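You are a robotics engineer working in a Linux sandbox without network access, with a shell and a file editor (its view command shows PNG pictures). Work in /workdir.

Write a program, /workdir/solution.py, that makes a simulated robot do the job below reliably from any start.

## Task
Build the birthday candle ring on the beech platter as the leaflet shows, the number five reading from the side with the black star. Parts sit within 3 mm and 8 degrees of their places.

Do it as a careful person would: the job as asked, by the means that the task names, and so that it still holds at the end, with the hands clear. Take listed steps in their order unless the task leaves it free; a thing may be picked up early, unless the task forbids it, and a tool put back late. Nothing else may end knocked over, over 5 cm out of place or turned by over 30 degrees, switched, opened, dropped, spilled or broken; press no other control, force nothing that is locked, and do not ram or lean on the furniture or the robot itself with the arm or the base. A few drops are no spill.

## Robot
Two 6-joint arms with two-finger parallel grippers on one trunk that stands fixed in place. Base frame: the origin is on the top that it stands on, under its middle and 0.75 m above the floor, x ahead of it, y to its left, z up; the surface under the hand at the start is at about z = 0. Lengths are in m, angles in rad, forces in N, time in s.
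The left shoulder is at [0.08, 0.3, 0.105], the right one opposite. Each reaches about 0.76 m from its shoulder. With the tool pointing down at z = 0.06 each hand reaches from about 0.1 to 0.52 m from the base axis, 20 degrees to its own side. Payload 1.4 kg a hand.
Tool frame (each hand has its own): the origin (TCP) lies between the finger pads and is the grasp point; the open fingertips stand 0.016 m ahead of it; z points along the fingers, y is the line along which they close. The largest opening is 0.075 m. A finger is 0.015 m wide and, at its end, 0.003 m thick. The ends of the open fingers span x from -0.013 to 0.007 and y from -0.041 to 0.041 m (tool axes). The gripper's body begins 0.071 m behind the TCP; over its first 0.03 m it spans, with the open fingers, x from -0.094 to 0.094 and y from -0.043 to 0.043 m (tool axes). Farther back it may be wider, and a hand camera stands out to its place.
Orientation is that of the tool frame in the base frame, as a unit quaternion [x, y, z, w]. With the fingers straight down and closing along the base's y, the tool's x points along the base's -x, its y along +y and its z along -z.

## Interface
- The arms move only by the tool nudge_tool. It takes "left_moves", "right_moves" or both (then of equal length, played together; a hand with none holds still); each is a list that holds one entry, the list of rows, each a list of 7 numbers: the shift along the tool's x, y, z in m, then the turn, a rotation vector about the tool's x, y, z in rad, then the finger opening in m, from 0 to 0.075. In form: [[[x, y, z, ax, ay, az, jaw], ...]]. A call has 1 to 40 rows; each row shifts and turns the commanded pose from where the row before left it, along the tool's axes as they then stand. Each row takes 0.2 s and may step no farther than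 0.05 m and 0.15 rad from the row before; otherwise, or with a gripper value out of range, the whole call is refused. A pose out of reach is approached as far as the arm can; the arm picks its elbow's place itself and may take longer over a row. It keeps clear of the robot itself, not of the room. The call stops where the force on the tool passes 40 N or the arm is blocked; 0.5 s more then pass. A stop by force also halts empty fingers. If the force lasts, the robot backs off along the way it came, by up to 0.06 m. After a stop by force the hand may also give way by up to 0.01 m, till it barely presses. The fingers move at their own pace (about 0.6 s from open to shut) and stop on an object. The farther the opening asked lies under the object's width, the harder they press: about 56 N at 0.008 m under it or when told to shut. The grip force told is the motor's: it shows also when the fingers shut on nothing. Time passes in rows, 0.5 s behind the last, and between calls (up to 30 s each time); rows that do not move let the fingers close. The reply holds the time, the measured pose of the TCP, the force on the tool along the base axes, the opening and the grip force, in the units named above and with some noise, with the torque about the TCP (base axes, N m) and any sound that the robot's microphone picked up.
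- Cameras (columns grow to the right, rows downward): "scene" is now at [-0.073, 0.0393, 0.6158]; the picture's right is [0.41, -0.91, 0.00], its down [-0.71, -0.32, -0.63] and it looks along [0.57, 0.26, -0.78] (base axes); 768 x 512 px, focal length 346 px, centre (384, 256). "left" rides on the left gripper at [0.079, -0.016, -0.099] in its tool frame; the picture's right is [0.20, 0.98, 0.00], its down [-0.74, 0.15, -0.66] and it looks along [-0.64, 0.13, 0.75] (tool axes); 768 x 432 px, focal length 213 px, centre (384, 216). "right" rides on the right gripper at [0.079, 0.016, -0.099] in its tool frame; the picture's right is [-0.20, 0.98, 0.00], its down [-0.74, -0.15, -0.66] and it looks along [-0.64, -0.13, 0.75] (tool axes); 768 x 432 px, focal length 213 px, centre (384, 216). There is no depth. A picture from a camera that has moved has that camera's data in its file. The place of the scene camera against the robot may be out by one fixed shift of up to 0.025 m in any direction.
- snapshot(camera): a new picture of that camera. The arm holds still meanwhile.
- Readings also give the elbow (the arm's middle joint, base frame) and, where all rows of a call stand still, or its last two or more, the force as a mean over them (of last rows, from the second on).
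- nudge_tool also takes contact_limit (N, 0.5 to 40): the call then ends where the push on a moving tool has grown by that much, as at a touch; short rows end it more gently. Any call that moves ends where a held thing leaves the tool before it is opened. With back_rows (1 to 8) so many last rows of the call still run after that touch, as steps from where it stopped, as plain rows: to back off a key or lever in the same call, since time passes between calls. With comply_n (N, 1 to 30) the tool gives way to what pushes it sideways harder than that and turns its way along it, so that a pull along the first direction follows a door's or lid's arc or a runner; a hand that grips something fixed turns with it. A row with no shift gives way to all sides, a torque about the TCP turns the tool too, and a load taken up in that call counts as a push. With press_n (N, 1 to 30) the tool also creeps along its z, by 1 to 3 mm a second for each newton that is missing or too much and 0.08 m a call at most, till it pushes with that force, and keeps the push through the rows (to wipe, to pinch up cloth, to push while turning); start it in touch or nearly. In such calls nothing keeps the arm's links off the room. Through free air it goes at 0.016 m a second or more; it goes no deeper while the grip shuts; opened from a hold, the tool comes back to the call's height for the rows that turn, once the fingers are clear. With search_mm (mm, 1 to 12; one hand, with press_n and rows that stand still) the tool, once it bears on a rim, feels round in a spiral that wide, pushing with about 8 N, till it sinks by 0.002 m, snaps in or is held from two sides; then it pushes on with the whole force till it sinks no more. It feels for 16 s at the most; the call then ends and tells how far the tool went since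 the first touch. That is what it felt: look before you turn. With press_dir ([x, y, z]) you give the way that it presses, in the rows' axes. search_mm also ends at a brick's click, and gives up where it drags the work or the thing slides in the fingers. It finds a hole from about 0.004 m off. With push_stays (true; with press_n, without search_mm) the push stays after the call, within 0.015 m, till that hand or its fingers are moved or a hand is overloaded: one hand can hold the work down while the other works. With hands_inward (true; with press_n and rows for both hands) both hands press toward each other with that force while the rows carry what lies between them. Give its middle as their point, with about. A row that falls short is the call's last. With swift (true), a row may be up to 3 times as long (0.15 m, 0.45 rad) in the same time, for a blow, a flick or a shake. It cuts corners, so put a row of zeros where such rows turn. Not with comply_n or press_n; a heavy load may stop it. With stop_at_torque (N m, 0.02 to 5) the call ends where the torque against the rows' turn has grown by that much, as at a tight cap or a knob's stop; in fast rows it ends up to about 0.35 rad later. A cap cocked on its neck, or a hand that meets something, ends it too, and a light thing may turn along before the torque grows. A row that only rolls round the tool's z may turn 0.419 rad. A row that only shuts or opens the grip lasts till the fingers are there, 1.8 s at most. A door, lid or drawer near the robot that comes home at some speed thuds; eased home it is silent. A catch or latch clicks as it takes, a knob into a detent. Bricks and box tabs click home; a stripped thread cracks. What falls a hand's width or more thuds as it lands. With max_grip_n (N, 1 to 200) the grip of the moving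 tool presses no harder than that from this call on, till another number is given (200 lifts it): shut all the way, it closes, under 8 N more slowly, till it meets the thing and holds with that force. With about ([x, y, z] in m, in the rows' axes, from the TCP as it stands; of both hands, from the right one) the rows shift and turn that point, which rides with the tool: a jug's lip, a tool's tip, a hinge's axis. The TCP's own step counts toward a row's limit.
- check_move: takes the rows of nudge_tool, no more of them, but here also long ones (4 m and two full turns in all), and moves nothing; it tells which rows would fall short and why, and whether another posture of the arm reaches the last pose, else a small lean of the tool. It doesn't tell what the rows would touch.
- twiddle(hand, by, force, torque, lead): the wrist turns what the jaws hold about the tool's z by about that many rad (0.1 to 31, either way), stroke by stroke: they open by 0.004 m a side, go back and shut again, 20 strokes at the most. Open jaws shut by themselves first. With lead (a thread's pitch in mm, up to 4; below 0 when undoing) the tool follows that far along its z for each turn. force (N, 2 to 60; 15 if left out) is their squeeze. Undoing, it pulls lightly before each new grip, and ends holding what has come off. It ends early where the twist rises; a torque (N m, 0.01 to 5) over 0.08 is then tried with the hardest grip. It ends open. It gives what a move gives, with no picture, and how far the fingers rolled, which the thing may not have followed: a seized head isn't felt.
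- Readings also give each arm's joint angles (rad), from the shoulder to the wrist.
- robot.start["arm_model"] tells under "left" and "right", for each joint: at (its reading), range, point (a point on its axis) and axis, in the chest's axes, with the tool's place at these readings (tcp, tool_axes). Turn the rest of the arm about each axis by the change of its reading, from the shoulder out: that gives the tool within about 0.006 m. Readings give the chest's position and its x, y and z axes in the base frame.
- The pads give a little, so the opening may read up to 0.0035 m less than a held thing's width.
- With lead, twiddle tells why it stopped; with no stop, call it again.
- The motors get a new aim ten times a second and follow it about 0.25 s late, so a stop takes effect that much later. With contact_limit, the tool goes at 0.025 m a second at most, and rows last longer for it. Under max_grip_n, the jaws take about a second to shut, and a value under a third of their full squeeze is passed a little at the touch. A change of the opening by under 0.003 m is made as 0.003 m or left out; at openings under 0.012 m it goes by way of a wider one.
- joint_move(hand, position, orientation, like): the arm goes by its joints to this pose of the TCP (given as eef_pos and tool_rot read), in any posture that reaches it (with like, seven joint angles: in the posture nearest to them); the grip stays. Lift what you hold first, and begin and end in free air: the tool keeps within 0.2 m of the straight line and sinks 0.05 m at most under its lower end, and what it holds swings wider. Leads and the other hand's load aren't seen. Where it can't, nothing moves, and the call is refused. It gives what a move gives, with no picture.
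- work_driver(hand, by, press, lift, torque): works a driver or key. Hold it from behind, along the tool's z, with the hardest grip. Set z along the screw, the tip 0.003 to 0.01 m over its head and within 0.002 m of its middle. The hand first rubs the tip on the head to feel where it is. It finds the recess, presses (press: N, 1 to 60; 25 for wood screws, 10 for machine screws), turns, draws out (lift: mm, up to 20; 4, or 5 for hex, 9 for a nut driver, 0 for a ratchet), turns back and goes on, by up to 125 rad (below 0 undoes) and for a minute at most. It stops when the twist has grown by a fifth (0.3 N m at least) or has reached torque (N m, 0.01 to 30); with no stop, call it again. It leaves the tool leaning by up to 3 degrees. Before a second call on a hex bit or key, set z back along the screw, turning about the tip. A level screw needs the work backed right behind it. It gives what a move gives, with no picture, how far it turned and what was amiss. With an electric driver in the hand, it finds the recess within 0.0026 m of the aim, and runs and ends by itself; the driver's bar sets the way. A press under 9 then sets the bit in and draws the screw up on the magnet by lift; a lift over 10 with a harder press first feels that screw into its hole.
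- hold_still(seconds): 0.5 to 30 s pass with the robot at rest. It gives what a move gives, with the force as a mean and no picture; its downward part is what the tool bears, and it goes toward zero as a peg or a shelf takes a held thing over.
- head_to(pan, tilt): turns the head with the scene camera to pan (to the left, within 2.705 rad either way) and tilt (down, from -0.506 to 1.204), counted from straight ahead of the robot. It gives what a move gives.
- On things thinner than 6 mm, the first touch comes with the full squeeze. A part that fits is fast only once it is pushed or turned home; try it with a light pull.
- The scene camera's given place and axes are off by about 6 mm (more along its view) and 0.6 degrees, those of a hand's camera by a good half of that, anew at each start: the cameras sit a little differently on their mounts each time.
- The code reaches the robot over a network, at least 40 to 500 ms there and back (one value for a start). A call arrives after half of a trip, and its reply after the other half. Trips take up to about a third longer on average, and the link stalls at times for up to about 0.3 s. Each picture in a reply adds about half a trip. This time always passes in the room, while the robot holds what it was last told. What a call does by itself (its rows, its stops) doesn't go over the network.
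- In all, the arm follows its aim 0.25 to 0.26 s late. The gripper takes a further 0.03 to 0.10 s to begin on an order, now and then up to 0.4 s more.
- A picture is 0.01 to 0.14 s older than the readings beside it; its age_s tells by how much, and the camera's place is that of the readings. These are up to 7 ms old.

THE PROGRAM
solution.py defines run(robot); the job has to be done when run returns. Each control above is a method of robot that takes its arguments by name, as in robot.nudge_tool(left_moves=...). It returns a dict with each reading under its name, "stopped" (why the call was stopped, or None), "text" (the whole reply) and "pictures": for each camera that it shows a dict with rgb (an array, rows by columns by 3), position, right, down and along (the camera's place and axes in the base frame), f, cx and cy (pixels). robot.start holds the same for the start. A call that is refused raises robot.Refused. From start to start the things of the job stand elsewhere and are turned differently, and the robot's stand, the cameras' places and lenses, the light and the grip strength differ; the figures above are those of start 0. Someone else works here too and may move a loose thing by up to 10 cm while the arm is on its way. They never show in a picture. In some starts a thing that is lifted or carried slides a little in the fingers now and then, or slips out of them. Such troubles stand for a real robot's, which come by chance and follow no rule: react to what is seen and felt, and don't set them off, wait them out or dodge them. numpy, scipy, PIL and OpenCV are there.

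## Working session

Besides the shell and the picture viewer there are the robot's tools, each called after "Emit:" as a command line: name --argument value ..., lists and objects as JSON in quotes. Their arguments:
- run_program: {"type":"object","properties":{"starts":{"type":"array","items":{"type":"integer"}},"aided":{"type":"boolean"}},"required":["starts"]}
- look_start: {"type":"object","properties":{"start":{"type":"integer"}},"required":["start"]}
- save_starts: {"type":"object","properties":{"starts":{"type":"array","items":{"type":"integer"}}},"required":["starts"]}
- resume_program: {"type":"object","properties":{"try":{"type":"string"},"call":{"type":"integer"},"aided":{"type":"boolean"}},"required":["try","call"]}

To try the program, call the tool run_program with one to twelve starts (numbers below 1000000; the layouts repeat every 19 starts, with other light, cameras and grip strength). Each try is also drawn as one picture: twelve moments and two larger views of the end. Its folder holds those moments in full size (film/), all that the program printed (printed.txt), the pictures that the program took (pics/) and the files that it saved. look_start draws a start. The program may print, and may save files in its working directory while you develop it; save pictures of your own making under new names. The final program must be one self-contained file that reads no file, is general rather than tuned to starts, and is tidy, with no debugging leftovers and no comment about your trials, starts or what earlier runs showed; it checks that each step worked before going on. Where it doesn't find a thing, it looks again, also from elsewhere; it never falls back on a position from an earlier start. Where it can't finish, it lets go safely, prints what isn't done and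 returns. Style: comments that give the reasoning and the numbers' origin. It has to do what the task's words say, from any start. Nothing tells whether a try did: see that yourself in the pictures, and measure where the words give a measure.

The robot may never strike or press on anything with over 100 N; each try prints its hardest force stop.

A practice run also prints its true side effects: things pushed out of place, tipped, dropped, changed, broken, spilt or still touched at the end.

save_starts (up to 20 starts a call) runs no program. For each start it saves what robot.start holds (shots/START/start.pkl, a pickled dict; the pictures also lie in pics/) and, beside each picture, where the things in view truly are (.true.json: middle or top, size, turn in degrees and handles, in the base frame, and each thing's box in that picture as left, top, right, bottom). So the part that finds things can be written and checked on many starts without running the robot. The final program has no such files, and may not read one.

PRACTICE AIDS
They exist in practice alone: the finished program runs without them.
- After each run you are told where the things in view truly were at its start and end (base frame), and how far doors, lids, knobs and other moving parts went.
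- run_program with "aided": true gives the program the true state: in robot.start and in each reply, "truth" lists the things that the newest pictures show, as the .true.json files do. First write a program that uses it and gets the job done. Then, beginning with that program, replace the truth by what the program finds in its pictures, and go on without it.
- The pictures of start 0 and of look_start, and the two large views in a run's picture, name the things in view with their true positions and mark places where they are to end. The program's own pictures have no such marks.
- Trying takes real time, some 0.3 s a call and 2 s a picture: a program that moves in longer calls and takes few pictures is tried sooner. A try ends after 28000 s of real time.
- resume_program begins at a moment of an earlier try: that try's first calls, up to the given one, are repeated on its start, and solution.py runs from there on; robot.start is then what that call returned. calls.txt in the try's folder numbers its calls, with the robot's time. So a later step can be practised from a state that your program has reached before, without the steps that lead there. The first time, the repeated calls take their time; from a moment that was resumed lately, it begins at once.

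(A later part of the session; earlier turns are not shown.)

```bash
cd /workdir && cat src/45_finding.py src/50_calibration.py
```

```text
# ======================================================================================
# Finding parts. Several pictures vote on where in space each paint is; the poses that fill
# those places best are then fitted by their edges, and the edges decide.
# ======================================================================================

# Colours are taken as log(red/green) and log(green/blue), which light and shade leave alone. A camera's
# cast is taken out by the board, which lies at BOARD_COLOUR from grey. Paints: hue and its spread
# (degrees) and distance from grey, as measured in the hand cameras' pictures.
BOARD_COLOUR = np.array([0.17, 0.32])
PAINTS = {"red": (-4, 7, 1.2), "orange": (41, 5, 0.95), "brass": (71, 5, 0.86), "wax": (71.5, 3, 0.37),
          "yellow": (81, 4, 1.25), "green": (148, 9, 0.88), "teal": (177, 9, 0.85), "blue": (214, 9, 0.82),
          "purple": (297, 9, 0.78), "pink": (328, 8, 1.02)}
BOARD_POINTS = np.mgrid[-0.15:0.135:0.01, -0.33:0.335:0.01, 0.011:0.012].reshape(3, -1).T


class Colours:
    """How much each pixel of a located view looks like each paint, from 0 to 1."""

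    def __init__(self, view, bodies, cast):
        logs = np.log(cv2.GaussianBlur(view.rgb.astype(np.float32), (0, 0), 0.7) + 8)
        chroma = logs[..., :2] - logs[..., 1:]
        board = view.project(BOARD_POINTS[view.shows(BOARD_POINTS, bodies)])
        self.cast = np.median(view.sample(chroma, board[None])[0], 0) - BOARD_COLOUR if len(board) > 150 else cast
        self.strength, self.hue = cv2.cartToPolar(*(chroma[..., k] - np.float32(self.cast[k]) for k in (0, 1)))

    def __getitem__(self, paint):
        hue, spread, strength = PAINTS[paint]
        off = (wrap(self.hue - hue * DEG) / (spread * DEG)) ** 2 + ((self.strength / strength - 1) / 0.22) ** 2
        return np.minimum(1.5 * np.exp(-0.5 * off), 1)


def sharpness(view, points):
    """1 where a pixel covers 1.2 mm or less, falling off with the pixel's area."""
    return np.minimum(1.2 * MM * view.f / size(points - view.eye), 1) ** 2


def presence(part, view, bodies):
    """How much of the part is in sight (weighed by sharpness), and how much of that shows its paint."""
    points = apply(part.pose, part.kind.core)
    points = points[view.shows(points, [body for body in bodies if body is not part])]
    if not len(points):
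        return 0.0, 0.0
    paint = view.sample(view.colours[part.kind.paint], view.project(points)[None]).mean()
    return len(points) / len(part.kind.core) * sharpness(view, part.middle), paint


def fit_part(part, views, bodies, trust, reaches, guess=None):
    sights = [(view, *view.edges_of(part, bodies)) for view in views]
    centre = pose(part.shape.middle)   # turning about the middle keeps shift and turn apart
    fit = Fit(sights, part.pose @ centre, (part.pose if guess is None else guess) @ centre, trust, reaches)
    fit.pose, fit.askew = fit.pose @ inv(centre), False
    return fit


def height_map(points, bodies, margin):
    """The height of the top that lies under each point, at least `margin` inside that top's outline."""
    heights = np.zeros(len(points))
    for body in bodies:
        for prism in body.shape.prisms:
            inside = prism.outline_distance(apply(inv(body.pose), points)) < -margin
            heights = np.maximum(heights, inside * (body.pose[2, 3] + prism.box[1, 2]))
    return heights


def floors_among(bodies):
    return [body for body in bodies if not isinstance(body, Part) or body.kind in QUARTERS and body.place]


LYING_FLAT = trust_of((2, 2, 0.2), (0.2, 0.2, 4))
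SEATED = trust_of((0.7, 0.7, 0.2), (0.7, 0.7, 4))   # a part has some play in its hole


def drops(kind, T, bodies):
    """How far a part would sink straight down: past edges that it hardly overlaps, or only as far as these.
    A stem finds its hole from some millimetres off."""
    for seat in kind.seats:
        if tilt_of(T) < 10 * DEG and size((T - seat)[:2, 3]) < 4 * MM and T[2, 3] < seat[2, 3] + 7 * MM:
            return [T[2, 3] - seat[2, 3]]
    skin = apply(T, kind.skin)
    return list({(skin[:, 2] - height_map(skin, floors_among(bodies), margin)).min() for margin in (2 * MM, -0.5 * MM)})


def at_rest(part, bodies):
    """The poses near the part's in which it rests flat on whatever is under it."""
    kind = part.kind
    T, rest = max(((T, rest) for T in part.pose @ kind.spins for rest in kind.rests), key=lambda p: p[0][2, :3] @ p[1][2, :3])
    R = T[:3, :3] @ rest[:3, :3].T
    T = level(*part.middle[:2], 0, np.arctan2(R[1, 0] - R[0, 1], R[0, 0] + R[1, 1])) @ rest
    T = shifted(T, (part.middle[2] - apply(T, kind.shape.middle)[2]) * UP)
    return [shifted(T, -drop * UP) for drop in drops(kind, T, bodies)]


def either_end(kind, T):
    """A cup, and a candle that lies, look much the same end over end: T, and for these also T with the
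    thick part where it was and the thin end on the other side."""
    if kind is CUP or kind is CANDLE and tilt_of(T) > 45 * DEG:
        thick = kind.shape.prisms[0]
        return [T, T @ pose((thick.low[2] + thick.high[2]) * UP, ON_HEAD)]
    return [T]


def refit(part, views, bodies, reaches):
    """Fits a loose part near its present pose. It is taken to rest flat, unless it fits clearly better
    askew and then touches the ground."""
    kind, others = part.kind, [body for body in bodies if body is not part]
    part.pose = fit_part(part, views, bodies, trust_of((5, 5, 2), (3, 3, 10)), reaches).pose
    askew = fit_part(part, views, bodies, trust_of((3, 3, 2), (4, 4, 5)), FINE)
    fit = askew
    for _ in range(2):   # the first round may shift it over a hole or an edge
        fit = max((fit_part(Part(kind, T), views, others, LYING_FLAT, FINE[1:]) for T in at_rest(Part(kind, fit.pose), bodies)),
                  key=lambda fit: fit.support)
    if askew.support > fit.support + 0.07 and abs(tilt_of(askew.pose) - tilt_of(fit.pose)) > 2.5 * DEG \
            and np.abs(drops(kind, askew.pose, bodies)).min() < 4 * MM:
        fit = askew
    part.pose, fit.askew = kind.alike(fit.pose, part.pose), fit is askew
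    return fit


def is_free(kind, poses, bodies):
    """Which of the poses don't run into another part."""
    points = apply(poses, kind.core[::4])
    free = np.ones(len(poses), bool)
    for body in bodies:
        if isinstance(body, Part):
            near = size(points[:, 0] - body.middle) < body.shape.radius + 2 * kind.shape.radius
            inside = body.distance(points[near].reshape(-1, 3), 0.005).reshape(-1, points.shape[1]) < 0
            free[near] &= inside.mean(1) < 0.12
    return free


class Votes:
    """The share of the pictures that show each paint at each voxel over and around the board."""

    STEP, CORNER = 0.005, np.array([-0.32, -0.43, 0.0025])
    VOXELS = (np.stack(np.mgrid[:106, :172, :20], -1) * STEP + CORNER).astype(np.float32)

    def __init__(self, paints):
        self.views, self.seen = [], np.zeros(self.VOXELS.shape[:3], np.float32)
        self.sums = {paint: self.seen.copy() for paint in paints}

    def add(self, view):
        height, width = view.rgb.shape[:2]
        rays = view.rays(np.stack(np.meshgrid(np.arange(2, width, 4), np.arange(2, height, 4)), -1).reshape(-1, 2))
        ground = view.eye + rays * (view.eye[2] - 0.03) / np.maximum(-rays[:, 2:], 0.05)
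        free = cv2.resize(view.shows(ground).reshape(height // 4, -1).astype(np.float32), (width, height))
        voxels = self.VOXELS.reshape(len(self.VOXELS), -1, 3)
        pixels = view.project(voxels).astype(np.float32)
        weights = (view.sample(free, pixels) * sharpness(view, voxels)).reshape(self.seen.shape)
        self.seen += weights
        for paint, total in self.sums.items():
            total += weights * view.sample(view.colours[paint], pixels).reshape(self.seen.shape)
        self.views.append(view)

    def share(self, paint, points):
        index = np.clip(((points - self.CORNER) / self.STEP + 0.5).astype(int), 0, np.array(self.seen.shape) - 1)
        index = tuple(np.moveaxis(index, -1, 0))
        return self.sums[paint][index] / (self.seen[index] + 0.05)

    def guesses(self, kind, rests, spots):
        """Poses at the spots, in every turn of the rests, with the share of their volume that has the kind's paint."""
        poses = []
        for rest in rests:
            yaws = np.arange(0, 360 / (kind.turns if abs(rest[2, 2]) > 0.99 else 1), 15) * DEG
            turned = (pose(spots[:, None], turn(2, yaws)) @ rest).reshape(-1, 4, 4)
            poses.append(turned[self.share(kind.paint, apply(turned, kind.core[::8])).mean(1) > 0.25])
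        poses = np.concatenate(poses)
        return poses[np.argsort(-self.share(kind.paint, apply(poses, kind.core)).mean(1))]

    def find(self, kind, count, bodies, seats):
        """Up to `count` parts of the kind that aren't among the bodies yet. The seats (pose, least support)
        are tried first, as wax and brass stand out little from wood."""
        found = []
        for seat, least_support in seats:
            others = bodies + found
            views = self.best_views(Part(kind, seat), others)
            fits = [fit_part(Part(kind, T), views, others, SEATED, (3,) + FINE) for T in either_end(kind, seat)]
            if fits[0].support > fits[-1].support - 0.03:
                found += self.accepted(kind, fits[:1], others, least_support)
        marked = (self.sums[kind.paint] > 0.5 * (self.seen + 0.05)).any(2).astype(np.uint8)
        spots = self.VOXELS[cv2.dilate(marked, np.ones((3, 3), np.uint8)) > 0, 0] * (1, 1, 0)
        spots = np.unique(np.vstack([spots + height_map(spots, floors_among(bodies), margin)[:, None] * UP
                                     for margin in (-0.004, 0.004)]), axis=0)
        poses = self.guesses(kind, kind.rests, spots) if len(found) < count else []
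        for _ in range(count + 6):
            if len(found) < count and len(poses):
                poses = poses[is_free(kind, poses, bodies + found)]
            if len(found) >= count or not len(poses):
                break
            middles = apply(poses, kind.shape.middle[None])[:, 0]
            here = size(middles - middles[0]) < 0.8 * kind.shape.radius
            fits = self.fits(kind, poses[here], bodies + found)
            if kind not in QUARTERS and 0.25 < max(fit.support for fit in fits) < 0.6:   # it may lean on something
                near = spots[size((spots - middles[0])[:, :2]) < kind.shape.radius]
                fits += self.fits(kind, self.guesses(kind, kind.leanings, near), bodies + found)
            found += self.accepted(kind, fits, bodies + found, 0.45)
            poses = poses[~here]
        return found[:count]

    def best_views(self, part, bodies):
        return sorted(self.views, key=lambda view: -presence(part, view, bodies)[0])[:4]

    def fits(self, kind, poses, bodies):
        """Edge fits from the first poses of several attitudes."""
        fits, views = [], len(poses) and self.best_views(Part(kind, poses[0]), bodies)
        while len(poses) and len(fits) < 10 and not (fits and fits[-1].support > 0.75 and kind is not CUP):
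            fits.append(refit(Part(kind, poses[0]), views, bodies, (6, 5, 4, 3, 2.5)))
            alike = np.einsum("nij,sij->ns", poses[:, :3, :3], (poses[0] @ kind.spins)[:, :3, :3]).max(1)
            poses = poses[alike < 1 + 2 * np.cos((10 if len(fits) < 3 else 35) * DEG)]
        for fit in sorted(fits, key=lambda fit: -fit.support)[:2]:
            fits += [refit(Part(kind, T), views, bodies, (4, 3, 2.5)) for T in either_end(kind, fit.pose)[1:]]
        return fits

    def accepted(self, kind, fits, bodies, least_support):
        """The part of the best fit, in a list, if edges and paint both bear it out."""
        fit = max(fits, key=lambda fit: (fit.support - 0.08 * fit.askew) * fit.count ** 0.3)
        part = Part(kind, fit.pose)
        sight, paint = np.array([presence(part, view, bodies) for view in self.best_views(part, bodies)]).T
        part.fit, part.paint = fit, sight @ paint / max(sight.sum(), 1e-6)
        painted = sight @ paint / (sight.sum() + 0.1)   # wax takes on its neighbours' colours, so edges may make up for it
        sure = fit.support > least_support + 0.08 * fit.askew and painted > (0.35 if fit.support < 0.68 else 0.1)
        return [part] if sure and is_free(kind, part.pose[None], bodies)[0] else []


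# The leaflet leans back by 30 degrees. Its origin is the middle of its foot; u runs to the right, v up the sheet (mm).
LEANING = pose(rotation=turn(1, 30 * DEG))
LEAFLET = Shape([Prism(box(-210, 210, 0, 308), -60, 0, frame=UPRIGHT)], spacing=0.02)
PICTURES = [(u, v) for u in (-135, 0, 135) for v in (50, 135, 223)]
# The dish is shallow, and its rim overhangs.
DISH_RADIUS, DISH_TOP = 225, 62
DISH = Shape([Prism(circle(DISH_RADIUS), 40, DISH_TOP + 2), Prism(circle(DISH_RADIUS - 25), 0, 40)], spacing=0.05)


def find_pattern(views, inner, outer, best, counts):
    """The pose on the table, within `counts` steps of 8 mm, 8 mm and 3 degrees about `best`, at which the
    inner points fall on colour and the outer ones on white or grey; None if they nowhere do."""
    cues = [cv2.GaussianBlur(np.minimum(view.colours.strength, 0.3), (0, 0), 1) / 0.3 for view in views]
    for step, counts in ((8 * MM, counts), (1.5 * MM, np.minimum(counts, 6))):
        grid = np.stack(np.meshgrid(*(np.arange(-n, n + 1) for n in counts)), -1).reshape(-1, 3) * step
        poses, middles, total, seen = best @ pose(grid * (1, 1, 0), turn(2, grid[:, 2] / 0.16)), apply(best, inner), 0, 1
        for view, cue in zip(views, cues):
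            weights = view.shows(middles) * sharpness(view, middles)
            inside, outside = (view.sample(cue, view.project(apply(poses, ring))) for ring in (inner, outer))
            total, seen = total + (inside - outside) @ weights, seen + weights.sum()
        best = poses[total.argmax()]
    return best if total.max() > 0.33 * seen else None


def find_leaflet(views):
    """The leaflet behind the board, by its nine coloured pictures on white paper."""
    rings = [np.vstack([circle(1)[::4] * radius + middle for middle in PICTURES]) for radius in (28, 41)]
    points = [apply(LEANING @ UPRIGHT, np.insert(ring, 2, 0, axis=1) * MM) for ring in rings]
    T = find_pattern(views, *points, level(0.2, -0.05), (8, 18, 5))
    return None if T is None else Body(LEAFLET, T @ LEANING)


def find_dish(views):
    """The wooden dish beyond the board's right end, by its rim."""
    rings = [np.insert(circle(1) * (DISH_RADIUS + aside), 2, DISH_TOP, axis=1) * MM for aside in (-6, 6)]
    T = find_pattern(views, *rings, level(0.08, -0.6), (20, 12, 0))
    return None if T is None else Body(DISH, T)


# ======================================================================================
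# Calibration. The motors' readings are off by a fixed angle in each joint and by a sag
# that grows with the joint's load, and each camera sits a little off on its mount. Every
# picture of the kit shows where the camera truly is, and a Kalman filter learns the rest.
# ======================================================================================

LINK_MASSES = [(1, 1.4, (0, 0, 0.13)), (2, 1.0, (0, 0, 0.13)), (3, 0.45, (0, 0, -0.05)), (4, 0.4, (0, 0, 0)),
               (5, 0.7, (0, 0, -0.07))]   # frame, kg, centre: rough, as the filter scales the sag anyway


BACKLASH = 0.003   # rad either way, in the swing joint: the only long lever that gravity doesn't hold to one side


def joint_loads(hand, q):
    """The torque (N m) of gravity about each joint."""
    frames, loads = arm_frames(hand, q), np.zeros(np.shape(q))
    for link, mass, centre in LINK_MASSES:
        point = frames[link][..., :3, :3] @ centre + frames[link][..., :3, 3]
        for joint in range(1, min(link, 4) + 1):
            lever, axis = point - frames[joint][..., :3, 3], frames[joint][..., :3, 0 if joint == 4 else 1]
            loads[..., joint] += 9.81 * mass * (lever[..., 0] * axis[..., 1] - lever[..., 1] * axis[..., 0])
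    return loads


class Calibration:
    """State: the step of the arm's base from its first estimate in the kit's frame, six joint offsets,
    six sags (rad for each N m) and the step of the camera from its nominal mount."""

    def __init__(self, hand, base):
        sag = np.array([0, 0.05, 0.13, 0.5, 0.6, 0]) * DEG
        self.hand, self.first_base, self.state = hand, level(*base[:2, 3], 0, yaw_of(base)), np.r_[np.zeros(12), sag, np.zeros(6)]
        self.slack = 0.0   # where the swing joint stands within its backlash
        # Standard deviations after the data sheet: wrists off by some degrees, cameras by some mm.
        self.covariance = np.diag(np.r_[15 * MM, 15 * MM, 4 * MM, np.array([0.5, 0.7, 1, 0.7, 0.7, 0.7, 3, 3, 3]) * DEG,
                                        0.6 * sag + 1e-6, [3.5 * MM] * 3, [0.3 * DEG] * 3] ** 2)

    def base(self):
        return nudged(self.first_base, self.state[:6])

    def mount(self):
        return nudged(MOUNT[self.hand], self.state[18:])

    def joint_errors(self, q):
        return self.state[6:12] + self.state[12:18] * joint_loads(self.hand, q) + (self.slack, 0, 0, 0, 0, 0)

    def frames(self, q):
        """Where links and tool truly are, in the kit's frame, when the joints read q."""
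        base = self.base()
        return [base @ frame for frame in arm_frames(self.hand, q + self.joint_errors(q))]

    def joints(self, T):
        """The readings at which the tool truly is at T."""
        true = joints_for(self.hand, inv(self.base()) @ T)
        return true - self.joint_errors(true - self.state[6:12])

    def room(self, q):
        """The limits hold for the readings and for the true angles alike."""
        return np.minimum(joint_room(q), joint_room(q + self.joint_errors(q)) + 0.03)

    def camera(self, q):
        return self.frames(q)[-1] @ self.mount()

    def expect(self, model):
        """A pose that follows from the state, and its steps for each unit of the state."""
        now, state, columns = model(), self.state, []
        for change in np.eye(len(state)) * 1e-5:
            self.state = state + change
            columns.append(step_to(now, model()) / 1e-5)
        self.state = state
        return now, np.array(columns).T

    def learn(self, expected, rates, measured, noise):
        gain = self.covariance @ rates.T @ np.linalg.inv(rates @ self.covariance @ rates.T + noise)
        self.state = self.state + gain @ step_to(expected, measured)
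        self.covariance = self.covariance - gain @ rates @ self.covariance
```

```bash
cd /workdir && cat src/30_models.py; cat dev/lib.py dev/debug.py
```

```text
# ======================================================================================
# The kit and its parts. Sizes (mm) were measured by fitting these models to hand-camera
# pictures from many sides. The program works in the kit's frame: origin on the table
# under the platter's middle, x away from the black star, y to the left, z up.
# ======================================================================================

BOARD_TOP, PLATTER_TOP, SLOT_TOP, PEG_TOP, QUARTER_THICK = 11.0, 29.2, 41.1, 34.2, 18.0
RING_RADIUS = 83.0      # pegs below and holes above share this circle, 45 degrees apart
QUARTER_OUT = 76.0      # a quarter's own origin lies this far from its arc's centre, under its centroid
STEM = 10.0             # cups and figures stand on round stems of this length
BORE = 14.0             # how deep a candle goes into its cup


def on_ring(degrees, radius=RING_RADIUS):
    return radius * np.cos(degrees * DEG), radius * np.sin(degrees * DEG)


def slot_frame(x, y, z0, z1, rim):
    return Prism(box(-5 - rim, 5 + rim, -15 - rim, 15 + rim) + (x, y), z0, z1, sharp="top sides",
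                 holes=[box(-5.25, 5.25, -15.25, 15.25) + (x, y)])


def rack(outline, top, holes, radius):
    return Prism(outline, BOARD_TOP, top, holes=[circle(radius, *hole) for hole in holes], sharp="top sides")


CUP_RACK, CANDLE_RACK = [(-110, 102 + 54 * k) for k in range(5)], [(-66, -140 - 44 * k) for k in range(5)]
FIGURE_RACK, FIVE_RACK = [(-132, -170 - 73 * k) for k in range(3)], [(-132, -95)]
BOARD = Body(Shape([
    Prism(box(-159.7, 139.3, -339.5, 339.5), 0, BOARD_TOP, sharp="top"),
    slot_frame(*FIVE_RACK[0], BOARD_TOP, 22.2, 5.7),
    rack(box(-124.7, -95.2, 85.1, 334.7), 21.2, CUP_RACK, 8.3),
    rack(box(-78.7, -53.3, -330.8, -125.2), 27, CANDLE_RACK, 6.7),
    rack(box(-146.7, -117.3, -332.4, -153.3), 21, FIGURE_RACK, 8.4),
], spacing=1.5 * MM), np.eye(4))
STAR = np.array([on_ring(36 * k, 5.4 if k % 2 else 12.8) for k in range(10)]) + (-42, 0)
PLATTER = Shape([
    Prism(circle(110), BOARD_TOP, PLATTER_TOP, sharp="top", rounded=(0, 1.8)),
    Prism(STAR, PLATTER_TOP - 0.4, PLATTER_TOP + 0.4, sharp="top"),
    slot_frame(0, 0, PLATTER_TOP, SLOT_TOP, 6.4),
    *[Prism(circle(7.9, *on_ring(22.5 + 45 * k)), PLATTER_TOP, PEG_TOP, sharp="top") for k in range(8)],
], spacing=1.5 * MM)
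KIT = [BOARD, Body(PLATTER, np.eye(4))]   # as it is handed over; the platter lies loose and may shift

# Flat figures are drawn as seen from the front (the star's side): u to the right, v up.
UPRIGHT = pose(rotation=[[0, 0, -1], [-1, 0, 0], [0, 1, 0]])
ACROSS_FACES, ACROSS_SIDES = turn(2, 90 * DEG), np.eye(3)   # frames whose y is the fingers' closing line
ON_BACK, ON_FRONT, ON_HEAD = turn(1, 90 * DEG), turn(1, -90 * DEG), turn(1, 180 * DEG)


def mirrored(half):
    half = np.array(half, float)
    return np.r_[half, (half * (-1, 1))[half[:, 0] > 0][::-1]]


def flat(outline, thickness, paint="wood"):
    return Prism(outline, -thickness / 2, thickness / 2, paint, frame=UPRIGHT)


class Kind:
    """One kind of part. Its own z points up when it is in place, with the origin in its foot.
    rests: how it can stand or lie on a flat top, the upright way first.
    grips: where the pads may take it: (point in mm, frame whose y they close along, width in mm, cost).
    rack: the holes (mm) that are meant to hold it on the board.
    turns: in how many steps of a full turn about z it looks the same (24 stands for round)."""

    def __init__(self, name, paint, prisms, rests, grips, turns, rack=()):
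        self.name, self.paint, self.shape, self.grips, self.turns = name, paint, Shape(prisms), grips, turns
        self.spins = pose(rotation=turn(2, np.arange(turns) * 2 * np.pi / turns))
        self.skin = np.vstack([prism.skin(3 * MM) for prism in prisms])
        points = np.random.default_rng(0).uniform(self.shape.low, self.shape.high, (4000, 3))
        depth = np.min([prism.distance(points) for prism in prisms if prism.paint == paint], 0)
        self.core = points[depth < -1.5 * MM][:80]   # well inside the painted volume
        self.rests = [self.resting(R) for R in rests]
        self.leanings = [self.resting(turn(1, a * DEG)) for a in range(15, 180 if turns > 1 else 360, 15)]
        self.seats = [level(x * MM, y * MM, BOARD_TOP * MM) for x, y in rack]

    def alike(self, T, like):
        """Of the poses in which the part looks as it does at T, the one that is nearest to `like`."""
        R = T[:3, :3].T @ like[:3, :3]
        angle, step = np.arctan2(R[1, 0] - R[0, 1], R[0, 0] + R[1, 1]), 2 * np.pi / self.turns
        return T @ level(yaw=angle if self.turns > 2 else step * round(angle / step))

    def resting(self, R):
        """The pose with this attitude that has the middle over the origin and the lowest point at z = 0."""
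        return pose((*-(R @ self.shape.middle)[:2], -(self.skin @ R[2]).min()), R)


def quarter(paint):
    arcs = np.r_[circle(100, -QUARTER_OUT, 0, -44.4, 44.4), circle(66.1, -QUARTER_OUT, 0, 44.4, -44.4)]
    holes = [circle(8.15, *np.subtract(on_ring(a), (QUARTER_OUT, 0))) for a in (-22.5, 22.5)]
    grips = [((*np.subtract(on_ring(a, 83), (QUARTER_OUT, 0)), 10), turn(2, (90 + a) * DEG), 34, abs(a) / 20)
             for a in (0, -12, 12, -32, 32)]
    return Kind(paint + " quarter", paint, [Prism(arcs, 0, QUARTER_THICK, paint, holes, rounded=(0.9, 0))], [np.eye(3)], grips, 1)


def stem(paint):
    return Prism(circle(7.8), 0, STEM, paint, rounded=(1.2, 0))


def figure(name, paint, outline, thickness, widest):
    prisms = [flat(outline, thickness, paint), Prism(circle(11), STEM, 14, rounded=(0.8, 0)), stem("wood")]
    grips = [((0, 0, 27), ACROSS_FACES, thickness, 0), ((0, 0, 36), ACROSS_FACES, thickness, 0.3),
             ((0, 0, widest[0]), ACROSS_SIDES, widest[1], 3)]
    return Kind(name, paint, prisms, [np.eye(3), turn(1, 97 * DEG)], grips, 2, FIGURE_RACK)   # the collar props it


PETALS = np.array([(13.1 + 6.6 * abs(np.cos(3 * a))) * np.array([np.sin(a), np.cos(a)]) + (0, 30.5)
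                   for a in np.arange(-160, 161, 5) * DEG])
DIGIT = np.r_[[(-14.6, 44.5), (-14.6, 77.9), (15.8, 77.9), (15.8, 68.4), (-5.4, 68.4)],
              circle(18.8, -0.9, 37.2, 103, -154), circle(9.1, -0.9, 37.2, -154, 125)]

RED, YELLOW, BLUE, GREEN = QUARTERS = [quarter(paint) for paint in ("red", "yellow", "blue", "green")]
HEART = figure("heart", "pink", mirrored([(2, 14), (11.2, 23.8), (17, 29.5), (19.5, 34.8), (20.1, 37.5), (18.7, 42.1),
                                          (14.9, 45.7), (11.1, 46.9), (6.8, 46.7), (3.2, 44.4), (0, 39.8)]), 12, (37, 40))
TREE = figure("tree", "teal", mirrored([(18.5, 14.7), (6.7, 27.5), (13.5, 27.5), (3.9, 39.5), (8.5, 39.5), (0, 52.2)]),
              11.7, (16, 37))
FLOWER = figure("flower", "orange", np.r_[PETALS, [(5, 14), (-5, 14)]], 11.5, (40, 35))
FIVE = Kind("five", "purple",
            [flat(DIGIT, 11.7, "purple"), flat(box(-19, 19, 13.7, 19.9), 13.7), flat(box(-14.5, 14.5, 0, 13.7), 9)],
            [np.eye(3), ON_BACK, ON_FRONT],
            [((0, 0, 48), ACROSS_FACES, 11.7, 0), ((0, 0, 54), ACROSS_FACES, 11.7, 0.3),
             ((0, -0.6, 73), ACROSS_SIDES, 30.4, 3), ((0, 0, 18), ACROSS_SIDES, 38, 3.5)], 1, FIVE_RACK)
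CUP = Kind("cup", "brass", [Prism(circle(12), STEM, 26.2, "brass", [circle(6.1)], rounded=(0.7, 0)), stem("brass")],
           [np.eye(3), ON_BACK, ON_HEAD], [((0, 0, 19.5), ACROSS_SIDES, 24, 0)], 24, CUP_RACK)
CANDLE = Kind("candle", "wax", [Prism(circle(6.1), 0, 65.8, "wax", sharp="sides bottom"), Cone(6.1, 65.8, 75, "wax")],
              [np.eye(3), ON_BACK], [((0, 0, 38), ACROSS_SIDES, 12, 0), ((0, 0, 54), ACROSS_SIDES, 12, 0.4)], 24,
              CANDLE_RACK)


class Part(Body):
    def __init__(self, kind, T):
        super().__init__(kind.shape, T)
        self.kind, self.place = kind, None   # place: the Place that it has been put in


class Place:
    """Where a part is to go: at `seat` on the thing in the place `on`, or in the kit's frame.
    depth: how far (mm) the part sinks from the first touch of the rims until it is home."""

    def __init__(self, name, kind, seat, depth, on=None):
        self.name, self.kind, self.seat, self.depth, self.on, self.part = name, kind, seat, depth * MM, on, None

    @property
    def pose(self):
        return self.on.part.pose @ self.seat if self.on else self.seat

    @property
    def is_open(self):
        return self.part is None and self.on.part is not None

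    def takes(self, T):
        """Whether a part at T is in this place: within two thirds of the 3 mm and 8 degrees allowed."""
        miss = step_to(T, self.kind.alike(self.pose, T))
        return size(miss[:3]) < 2 * MM and size(miss[3:]) < 5.3 * DEG


def leaflet_steps(platter):
    """The places in the order of the leaflet's steps 2 to 7; step 1 is the bare platter. Angles count
    to the left from the side opposite the star."""
    base = Place("platter", None, np.eye(4), 0)
    base.part = platter
    ring = {a: Place(kind.name, kind, level(*np.multiply(on_ring(a, QUARTER_OUT), MM), PLATTER_TOP * MM, a * DEG),
                     PEG_TOP - PLATTER_TOP, base) for kind, a in ((RED, 45), (YELLOW, -45), (BLUE, 135), (GREEN, -135))}

    def hole(kind, a):
        middle = min(ring, key=lambda b: abs(a - b))
        x, y = on_ring(a - middle)
        seat = level(*np.array([x - QUARTER_OUT, y, QUARTER_THICK - STEM]) * MM, -middle * DEG)   # parallel to the five
        return Place(f"{kind.name} at {a} degrees", kind, seat, STEM, ring[middle])

    five = Place("five", FIVE, level(z=PLATTER_TOP * MM), SLOT_TOP - PLATTER_TOP, base)
    cups = [hole(CUP, a) for a in (22.5, -22.5, 67.5, -67.5, -157.5)]
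    figures = [hole(FLOWER, 157.5), hole(TREE, -112.5), hole(HEART, 112.5)]
    candles = [Place("candle in the " + cup.name, CANDLE, level(z=(26 - BORE) * MM), BORE, cup) for cup in cups]
    return [*ring.values(), five, *cups, *figures, *candles]


# ======================================================================================
# The hand and the arm as solids, measured from the cameras' pictures of each other.
# ======================================================================================

OPEN = 0.075
MOUNT = {"left": pose(np.array([79.06, -16.47, -100.0]) * MM, Rotation.from_rotvec([-0.5997, -0.4871, 1.3038]).as_matrix()),
         "right": pose(np.array([79.12, 16.33, -98.6]) * MM, Rotation.from_rotvec([-0.5142, -0.6323, 1.6894]).as_matrix())}

# A finger is a wedge with a flat front. Sections across it (tool axes, mm): z, x of its back, thickness.
FINGER_FRONT = 6.7
FINGER = np.array([(15.9, -4.7, 2.55), (0, -18.5, 5.3), (-11, -28.5, 7.3), (-38, -53.3, 18.6), (-45, -70, 24),
                   (-52, -90, 28), (-72, -97, 28)])
FINGER_HULLS = [Hull([(x, w, z) for z, back, thick in FINGER[k:k + 2] for x in (FINGER_FRONT, back) for w in (0, thick)])
                for k in range(len(FINGER) - 1)]
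PALM_HULL = Hull([(x, y, z) for x in (-97, 13) for y in (-47, 47) for z in (-57, -190)])


def finger_balls():
    """Rows of x, y, z, radius on the finger at +y, less than a candle's width apart. The radius is the
    room that the finger needs: 2 mm at the tip, more higher up, where a lean of the hand tells more."""
    balls = []
    for z in (15.9, 11, 5, -2, -10, -19, -28, -38, -46, -54, -66):
        back, thick = (np.interp(-z, -FINGER[:, 0], FINGER[:, k]) for k in (1, 2))
        balls += [(x, w, z, 2 + 0.06 * (15.9 - z)) for w in np.linspace(0, thick, 2 + (thick > 15))
                  for x in np.linspace(back, FINGER_FRONT, int((FINGER_FRONT - back) / (9 - z / 5)) + 2)]
    return np.array(balls) * MM


FINGER_BALLS = finger_balls()
PALM_BALLS = np.array([(x, y, -80, 28) for x in (-77, -44, -11) for y in (-26, 0, 26)]          # rails
                      + [(-44, 0, z, 38) for z in (-115, -145, -175)]                           # motors
                      + [(x, 0, -114, 18) for x in (10, 35, 60)]) * MM                          # camera stalk


def ball_row(start, end, radius):
    centres = np.linspace(start, end, int(size(np.subtract(end, start)) / 35) + 2)
    return np.c_[centres, np.full(len(centres), radius)] * MM


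# Balls in the frames of arm_frames: column, upper arm, forearm and wrist.
LINK_BALLS = [ball_row((0, 0, -85), (0, 0, -50), 38),
              np.r_[ball_row((0, 0, 0), (0, 0, 25), 44), ball_row((0, 0, 70), (0, 0, 220), 32)],
              np.r_[ball_row((0, 0, 0), (-60, 0, 10), 48), ball_row((-47, 0, 60), (-9, 0, 215), 35)],
              np.r_[ball_row((0, 0, 0), (0, 0, -25), 42), ball_row((55, 0, -74), (0, 0, -74), 42)]]
# In the base frame: the head's pole and the arms' foot plates, with the room that the robot keeps round them.
TRUNK = Shape([Prism(circle(65, -10, 0), 0, 700), *(Prism(box(0, 95, y - 100, y + 100), 0, 58) for y in (-300, 300))], spacing=0.02)


def hand_balls(hand, jaw):
    """Rows of x, y, z, radius in the tool's frame."""
    finger = FINGER_BALLS + (0, jaw / 2, 0, 0)
    camera = np.r_[MOUNT[hand][:3, 3] + (0.01, 0, -0.011), 0.025]
    return np.vstack([finger, finger * (1, -1, 1, 1), PALM_BALLS, camera])


def moved_balls(T, balls):
    centres = apply(T, balls[:, :3])
    return np.concatenate([centres, np.broadcast_to(balls[:, 3:], centres.shape[:-1] + (1,))], -1)


def pair_clearance(a, b):
    """The least gap between two sets of balls; the first may be a stack of sets."""
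    squares = (a[..., :3] ** 2).sum(-1)[..., None] + (b[..., :3] ** 2).sum(-1)[..., None, :]
    squares = squares - 2 * a[..., :3] @ np.swapaxes(b[..., :3], -1, -2)
    return (np.sqrt(np.maximum(squares, 0)) - a[..., 3:] - b[..., None, :, 3]).min((-1, -2))
# loads the program's parts for offline work
import glob,pickle,json,sys,os,time
for _f in sorted(glob.glob('/workdir/src/[1-8]*.py')): exec(compile(open(_f).read(),_f,'exec'))
np.set_printoptions(precision=2,suppress=True,linewidth=170)
def draw(view,bodies,k=2,others=None,col=(0,255,255),im=None):
    if im is None: im=cv2.resize(view.rgb,None,fx=k,fy=k,interpolation=cv2.INTER_CUBIC)
    for b in bodies:
        W,_=view.edges_of(b,others or bodies)
        for x,y in (view.project(W)+.5)*k-.5: cv2.circle(im,(int(x*16),int(y*16)),9,col,-1,cv2.LINE_AA,4)
    return im
def save(name,ims,nc=2):
    h=max(i.shape[0] for i in ims); w=max(i.shape[1] for i in ims); M=np.zeros((h*((len(ims)+nc-1)//nc),w*nc,3),'u1')
    for n,i in enumerate(ims): M[n//nc*h:n//nc*h+i.shape[0],n%nc*w:n%nc*w+i.shape[1]]=i
    cv2.imwrite('/workdir/v/'+name+'.png',M[...,::-1])
def truth_K(things):
    p=[t for t in things if t['name']=='beech platter'][0]; return level(*p['centre'][:2],0,(p['yaw']+90)*DEG)
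def load_survey(start):
    D=pickle.load(open(glob.glob(f'/workdir/runs/0[01]*_start{start}/survey.pkl')[0],'rb')); vs=[]
    for d in D['views']:
        v=View(dict(rgb=d['rgb'],f=d['f'],cx=d['centre'][0]+.5,cy=d['centre'][1]+.5),d['camera'],d['balls'],d['mount'],d['gap']); v.located=d.get('located',True); vs.append(v)
    K=truth_K(D['truth']); things={}
    for t in D['truth']: things[(t['name'],*t['centre'])]=t
    return vs,K,list(things.values()),D['state']
def load_pics(d):
    out=[]
    for f in sorted(glob.glob(d+'/pics/*.json')):
        if f.endswith('true.json') or '/000_' in f: continue
        p=json.load(open(f)); p['rgb']=cv2.imread(f[:-4]+'png')[...,::-1].copy(); p['name']=f[:-5].split('_')[-1]; out.append(p)
    return out
class Replay:
    def __init__(s,st):
        s.dir=glob.glob(f'/workdir/runs/0[01]*_start{st}')[0]; s.pics=load_pics(s.dir); s.k=0; s.start={}
        for h in HANDS:
            T=tool_pose(h,PARKED[h]); s.start.update({h+'_eef_pos':T[:3,3],h+'_tool_rot':Rotation.from_matrix(T[:3,:3]).as_quat(),h+'_finger_gap':.075,h+'_contact_force':[0,0,0],'stopped':None})
    def nudge_tool(s,**k): return s.start
    def snapshot(s,camera): s.k+=1; return dict(pictures={camera:s.pics[s.k-1]})
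def load_views(st):
    D=pickle.load(open(f'/workdir/cache/views_{st}.pkl','rb')); vs=[]
    for d in D['views']:
        v=View(dict(rgb=d['rgb'],f=d['f'],cx=d['centre'][0]+.5,cy=d['centre'][1]+.5),d['camera'],d['balls'],d['mount'],d['gap']); v.located=d.get('located',True); vs.append(v)
    return vs,D['things'],D['K']
KN={'red ring quarter':RED,'yellow ring quarter':YELLOW,'blue ring quarter':BLUE,'green ring quarter':GREEN,'number five':FIVE,'heart figure':HEART,'tree figure':TREE,'flower figure':FLOWER,'candle cup':CUP,'birthday candle':CANDLE}
def crops(vs,point,bodies=(),n=4,r=.06,px=380):
    out=[]
    for v in sorted([v for v in vs if v.shows(point[None])[0]],key=lambda v:-sharpness(v,point))[:n]:
        w=int(r*v.f/size(point-v.eye)); c=v.project(point); k=px/2/w
        M=np.array([[k,0,px/2-k*c[0]],[0,k,px/2-k*c[1]]]); 
        if v.mount is not None: M=np.array([[-k,0,px/2+k*c[0]],[0,-k,px/2+k*c[1]]])
        im=cv2.warpAffine(v.rgb,M,(px,px),flags=cv2.INTER_CUBIC)
        for b in bodies:
            for x,y in v.project(v.edges_of(b,bodies,1.5)[0])@M[:,:2].T+M[:,2]: cv2.circle(im,(int(x*16),int(y*16)),10,(0,255,255),-1,cv2.LINE_AA,4)
        out.append(im)
    return out+[np.zeros((px,px,3),'u1')]*(n-len(out))
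def sub(f,a,b):
    s=open(f).read(); assert a in s,(f,a); open(f,'w').write(s.replace(a,b))
BYNAME={k.name:k for k in KN.values()}
def run_dir(name): return glob.glob(f'/workdir/runs/*{name}*')[-1]
import functools
@functools.lru_cache(4)
def all_views(d): return {v['number']:v for v in pickle.load(open(d+'/views.pkl','rb'))}
def run_view(d,n):
    "picture number n of a run, as a View with its parts"
    V=all_views(d)[n]
    f=sorted((x for x in glob.glob(d+'/pics/*.json') if '/000_' not in x and 'true' not in x),key=lambda x:int(os.path.basename(x).split('_')[0]))[n-1]
    p=json.load(open(f)); p['rgb']=cv2.imread(f[:-4]+'png')[...,::-1].copy()
    v=View(p,V['camera'],V['balls'],V['mount'],V['gap']); v.pic=p; v.parts=[Part(BYNAME[k],T) for k,T in V['parts']]; v.held=v.parts[V['held'][0]] if V['held'] else None
    v.platter=Body(PLATTER,V.get('platter',np.eye(4))); v.colours=Colours(v,KIT,V['cast']); v.info=V; return v
def zoom(v,point,bodies=(),r=.05,px=560,others=None,col=(0,255,255)):
    w=r*v.f/size(point-v.eye); c=v.project(point); k=px/2/w; s=-1 if v.mount is not None else 1
    M=np.array([[s*k,0,px/2-s*k*c[0]],[0,s*k,px/2-s*k*c[1]]]); im=cv2.warpAffine(v.rgb,M,(px,px),flags=cv2.INTER_CUBIC)
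    for b in bodies:
        for x,y in v.project(v.edges_of(b,others or bodies,1.5)[0])@M[:,:2].T+M[:,2]: cv2.circle(im,(int(x*16),int(y*16)),12,col,-1,cv2.LINE_AA,4)
    return im
def run_cell(d,n,hand='left'):
    "an offline cell in the state of picture n of a run"
    import re
    L=open(d+'/log.txt').read(); m=re.search(r'kit \[(.*?)\] (\S+)',L); V=all_views(d)[n]
    cell=Cell(Replay(19)); cell.base=level(*np.array(m[1].split(),float)*MM,0,float(m[2])*DEG); cell.floor=0
    for a in cell.arms: a.calibration=Calibration(a.hand,cell.base); a.pictures=9
    cell.platter.pose=V['platter']; cell.parts=[Part(BYNAME[k],T) for k,T in V['parts']]
    st=int(d.split('start')[-1]); cell.dish=Body(DISH,pickle.load(open(f'/workdir/cache/dish_{19+st%19}.pkl','rb'))); cell.leaflet=Body(LEAFLET,pickle.load(open(f'/workdir/cache/leaf_{19+st%19}.pkl','rb')))
    for pl in cell.places:
        for p in cell.parts:
            if pl.is_open and p.kind is pl.kind and not p.place and pl.takes(p.pose): pl.part,p.place=p,pl
    arm=cell.working=cell.arms[hand=='right']
    if V['mount'] is not None: arm.q=arm.joints(V['camera']@inv(V['mount']))
    if V['held']: arm.held=cell.parts[V['held'][0]]; arm.grip=inv(arm.tool)@arm.held.pose; arm.jaw=V['gap']
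    return cell


# ---- development only: logging ----
import time, traceback, builtins, pickle
_L = open('log.txt', 'w'); _S = dict(n=0, pic=0, t=0, view=None)
np.set_printoptions(precision=1, suppress=True, linewidth=200)
def _log(*a): builtins.print(*a, file=_L, flush=True)
def print(*a):
    _S['tr'] = _S.get('tr', 0) + 1; _log('!!', *a); builtins.print(_S['n'], *a)
def _st(s): return '%s %s' % (s[:3] * 1e3, s[3:] / DEG)
_call = Cell.call
def _c(self, control, **k):
    if _S['n'] > 1500 or _S.get('tr', 0) > 9: raise RuntimeError('dev abort')
    r = _call(self, control, **k); _S['n'] += 1; _S['t'] = r['time_s']
    h = 'right' if 'right_moves' in k else 'left'; a = self.arms[h == 'right']
    o = {x: v for x, v in k.items() if 'moves' not in x and x != 'press_dir'}
    _log('   c%d t%.0f %s rows%d %s tool%s%s gap%.1f F%s %s %s' % (_S['n'], r['time_s'], h[0], len(k.get(h + '_moves', [[]])[0]), o or '', a.tool[:3, 3] * 1e3,
         ' foot%s' % (a.held.pose[:3, 3] * 1e3) if a.held else '', a.gap * 1e3, a.force, (r['stopped'] or '')[:110], r.get('sound', '')))
    if 'search_mm' in k: _log('   ', r['text'].split('time_s')[0])
    return r
Cell.call = _c
_loc = locate_camera
def locate_camera(view, *a):
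    f = _loc(view, *a); view.fit = f; return f
def _wl(fn):
    def g(self, *a):
        t = time.process_time(); v = fn(self, *a); _S['n'] += 1; _S['pic'] += 1; _S['view'] = v; v.number = _S['pic']
        _log('  look c%d p%d sup%.2f n%d blur%.2f %s cpu%.1f' % (_S['n'], _S['pic'], v.fit.support, v.fit.count, v.blur, 'trim ' + _st(a[0].trim) if a else 'head', time.process_time() - t), '' if v.located else 'NOT LOCATED')
        _V.append(dict(number=v.number, call=_S['n'], camera=v.camera, balls=v.balls, mount=v.mount, gap=v.gap, located=v.located, cast=v.colours.cast,
                       parts=[(p.kind.name, p.pose) for p in self.parts], platter=self.platter.pose, held=[self.parts.index(x.held) for x in self.arms if x.held]))
        return v
    return g
_V = []
Cell.look, Cell.look_from_head = _wl(Cell.look), _wl(Cell.look_from_head)
_fk = Cell.find_kit
def _f(self):
    _fk(self); _S['n'] += 1; _S['pic'] += 1; _log('kit', self.base[:2, 3] * 1e3, yaw_of(self.base) / DEG)
Cell.find_kit = _f
_lose = Cell.lose
def _l(self, part):
    _log('LOSE', part.kind.name, part.middle * 1e3, part.place and part.place.name); _lose(self, part)
Cell.lose = _l
_search = Cell.search
def _s(self):
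    _log('SEARCH', [k.name for k in self.missing()]); old = list(self.parts); t = time.process_time(); _search(self)
    for p in self.parts:
        if p not in old: _log('  found', p.kind.name, p.middle * 1e3, 'tilt %.0f yaw %.0f sup %.2f paint %.2f' % (tilt_of(p.pose) / DEG, yaw_of(p.pose) / DEG, p.fit.support, p.paint), p.place and p.place.name)
    _log('  still missing', [k.name for k in self.missing()], 'leaflet', self.leaflet.pose[:2, 3] * 1e3, 'dish', self.dish.pose[:2, 3] * 1e3, 'cpu %.0f' % (time.process_time() - t))
Cell.search = _s
_fits = []
_Fit = Fit.__init__
def _fi(self, *a):
    _Fit(self, *a); _fits.append(self)
Fit.__init__ = _fi
def _wm(fn, who):
    def g(cell, x, view, *a):
        p = who(x)
        if p is None: return fn(cell, x, view, *a)
        T = p.pose; del _fits[:]
        try: return fn(cell, x, view, *a)
        finally:
            _log('  ' + fn.__name__.strip('<lambda>'), p.kind.name if isinstance(p, Part) else 'platter', _st(step_to(T, p.pose)), 'sup', ' '.join('%.2f' % f.support for f in _fits), 'n', _fits[-1].count if _fits else 0, 'at', p.pose[:3, 3] * 1e3, 'tilt %.1f' % (tilt_of(p.pose) / DEG))
            _V[-1]['held'] = [cell.parts.index(x.held) for x in cell.arms if x.held]; _V[-1]['parts'] = [(q.kind.name, q.pose) for q in cell.parts]; _V[-1]['platter'] = cell.platter.pose
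    return g
measure = _wm(measure, lambda p: p)
_mh = _wm(lambda c, a, v, s: _mh0(c, a, v, s), lambda a: a.held); _mh0 = measure_held
def measure_held(cell, arm, view, standing=False):
    _L.write('  STAND' if standing else '  air'); _mh(cell, arm, view, standing)
measure_carrier = _wm(measure_carrier, lambda pl: pl.on and pl.on.part)
_take, _put, _release, _push = take, Insertion.run, Insertion.release, Insertion.push
def take(cell, plan):
    T = plan.start @ plan.hold
    _log('TAKE', plan.part.kind.name, plan.part.middle * 1e3, '->', plan.place.name, plan.arm.hand, 'cost %.1f tooltilt %.0f' % (plan.cost, 180 - tilt_of(T) / DEG), 'spot', plan.spot * 1e3, 'grip', apply(plan.hold, plan.spot) * 1e3, 'cpu %.0f' % time.process_time())
    _take(cell, plan)
def _p(self):
    place = self.place; _log('PUT', place.name, place.pose[:3, 3] * 1e3, 'rim %.1f' % ((place.pose[2, 3] + place.depth) * 1e3)); _put(self)
Insertion.run = _p
def _off(self):
    s = step_to(self.home, self.part.pose); R = self.arm.tool[:3, :3]; y = R[:, 1]; x = np.cross(y, UP)
    return 'off(tool x,y) %.2f %.2f h %.1f rot %s' % (s[:3] @ x * 1e3, s[:3] @ y * 1e3, self.height * 1e3, s[3:] / DEG)
def _pu(self, insist):
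    _log('  PUSH', _off(self)); ok = _push(self, insist); _log('  PUSHED', ok, _off(self)); return ok
Insertion.push = _pu
_rim = Insertion.learn_from_rim
def _ri(self):
    _log('  RIM', _off(self)); _rim(self); _log('  RIM learnt', _off(self))
Insertion.learn_from_rim = _ri
def _re(self):
    _log('RELEASE held-home', _st(step_to(self.home, self.part.pose))); _release(self)
Insertion.release = _re
_is = seen_pose
def seen_pose(cell, part, guesses, views, least):
    del _fits[:]; T = _is(cell, part, guesses, views, least); f = _fits[0]
    _log('  seated', part.kind.name, T is not None, 'sup', ' '.join('%.2f' % g.support for g in _fits), 'n', f.count, _st(step_to(part.kind.alike(guesses[0], f.pose), f.pose if T is None else T)))
    if len(views) > 1:
        N = cell.platter.pose; q = place = part.place; chain = np.eye(4)
        while q.on: chain = q.seat @ chain; q = q.on
        m = step_to(place.kind.alike(N @ chain, f.pose), f.pose); _S.setdefault('worst', []).append((size(m[:3]) * 1e3, size(m[3:]) / DEG, place.name))
    return T
_barred = Arm.is_barred
def _b(self, path):
    r = _barred(self, path); _S['n'] += 1
    if r: _log('  BARRED', self.hand)
    return r
Arm.is_barred = _b
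_run = run
def run(robot):
    try: _run(robot)
    except Exception: _log(traceback.format_exc()); builtins.print(traceback.format_exc()[-600:])
    if 'worst' in _S: w = _S['worst'][-18:]; builtins.print('worst %.1f mm %s;' % max(w)[::2], '%.1f deg %s' % max(x[1:] for x in w))
    pickle.dump(_V, open('views.pkl', 'wb')); builtins.print('calls', _S['n'], 'pics', _S['pic'], 'time', _S['t'], 'cpu %.0f' % time.process_time())
```

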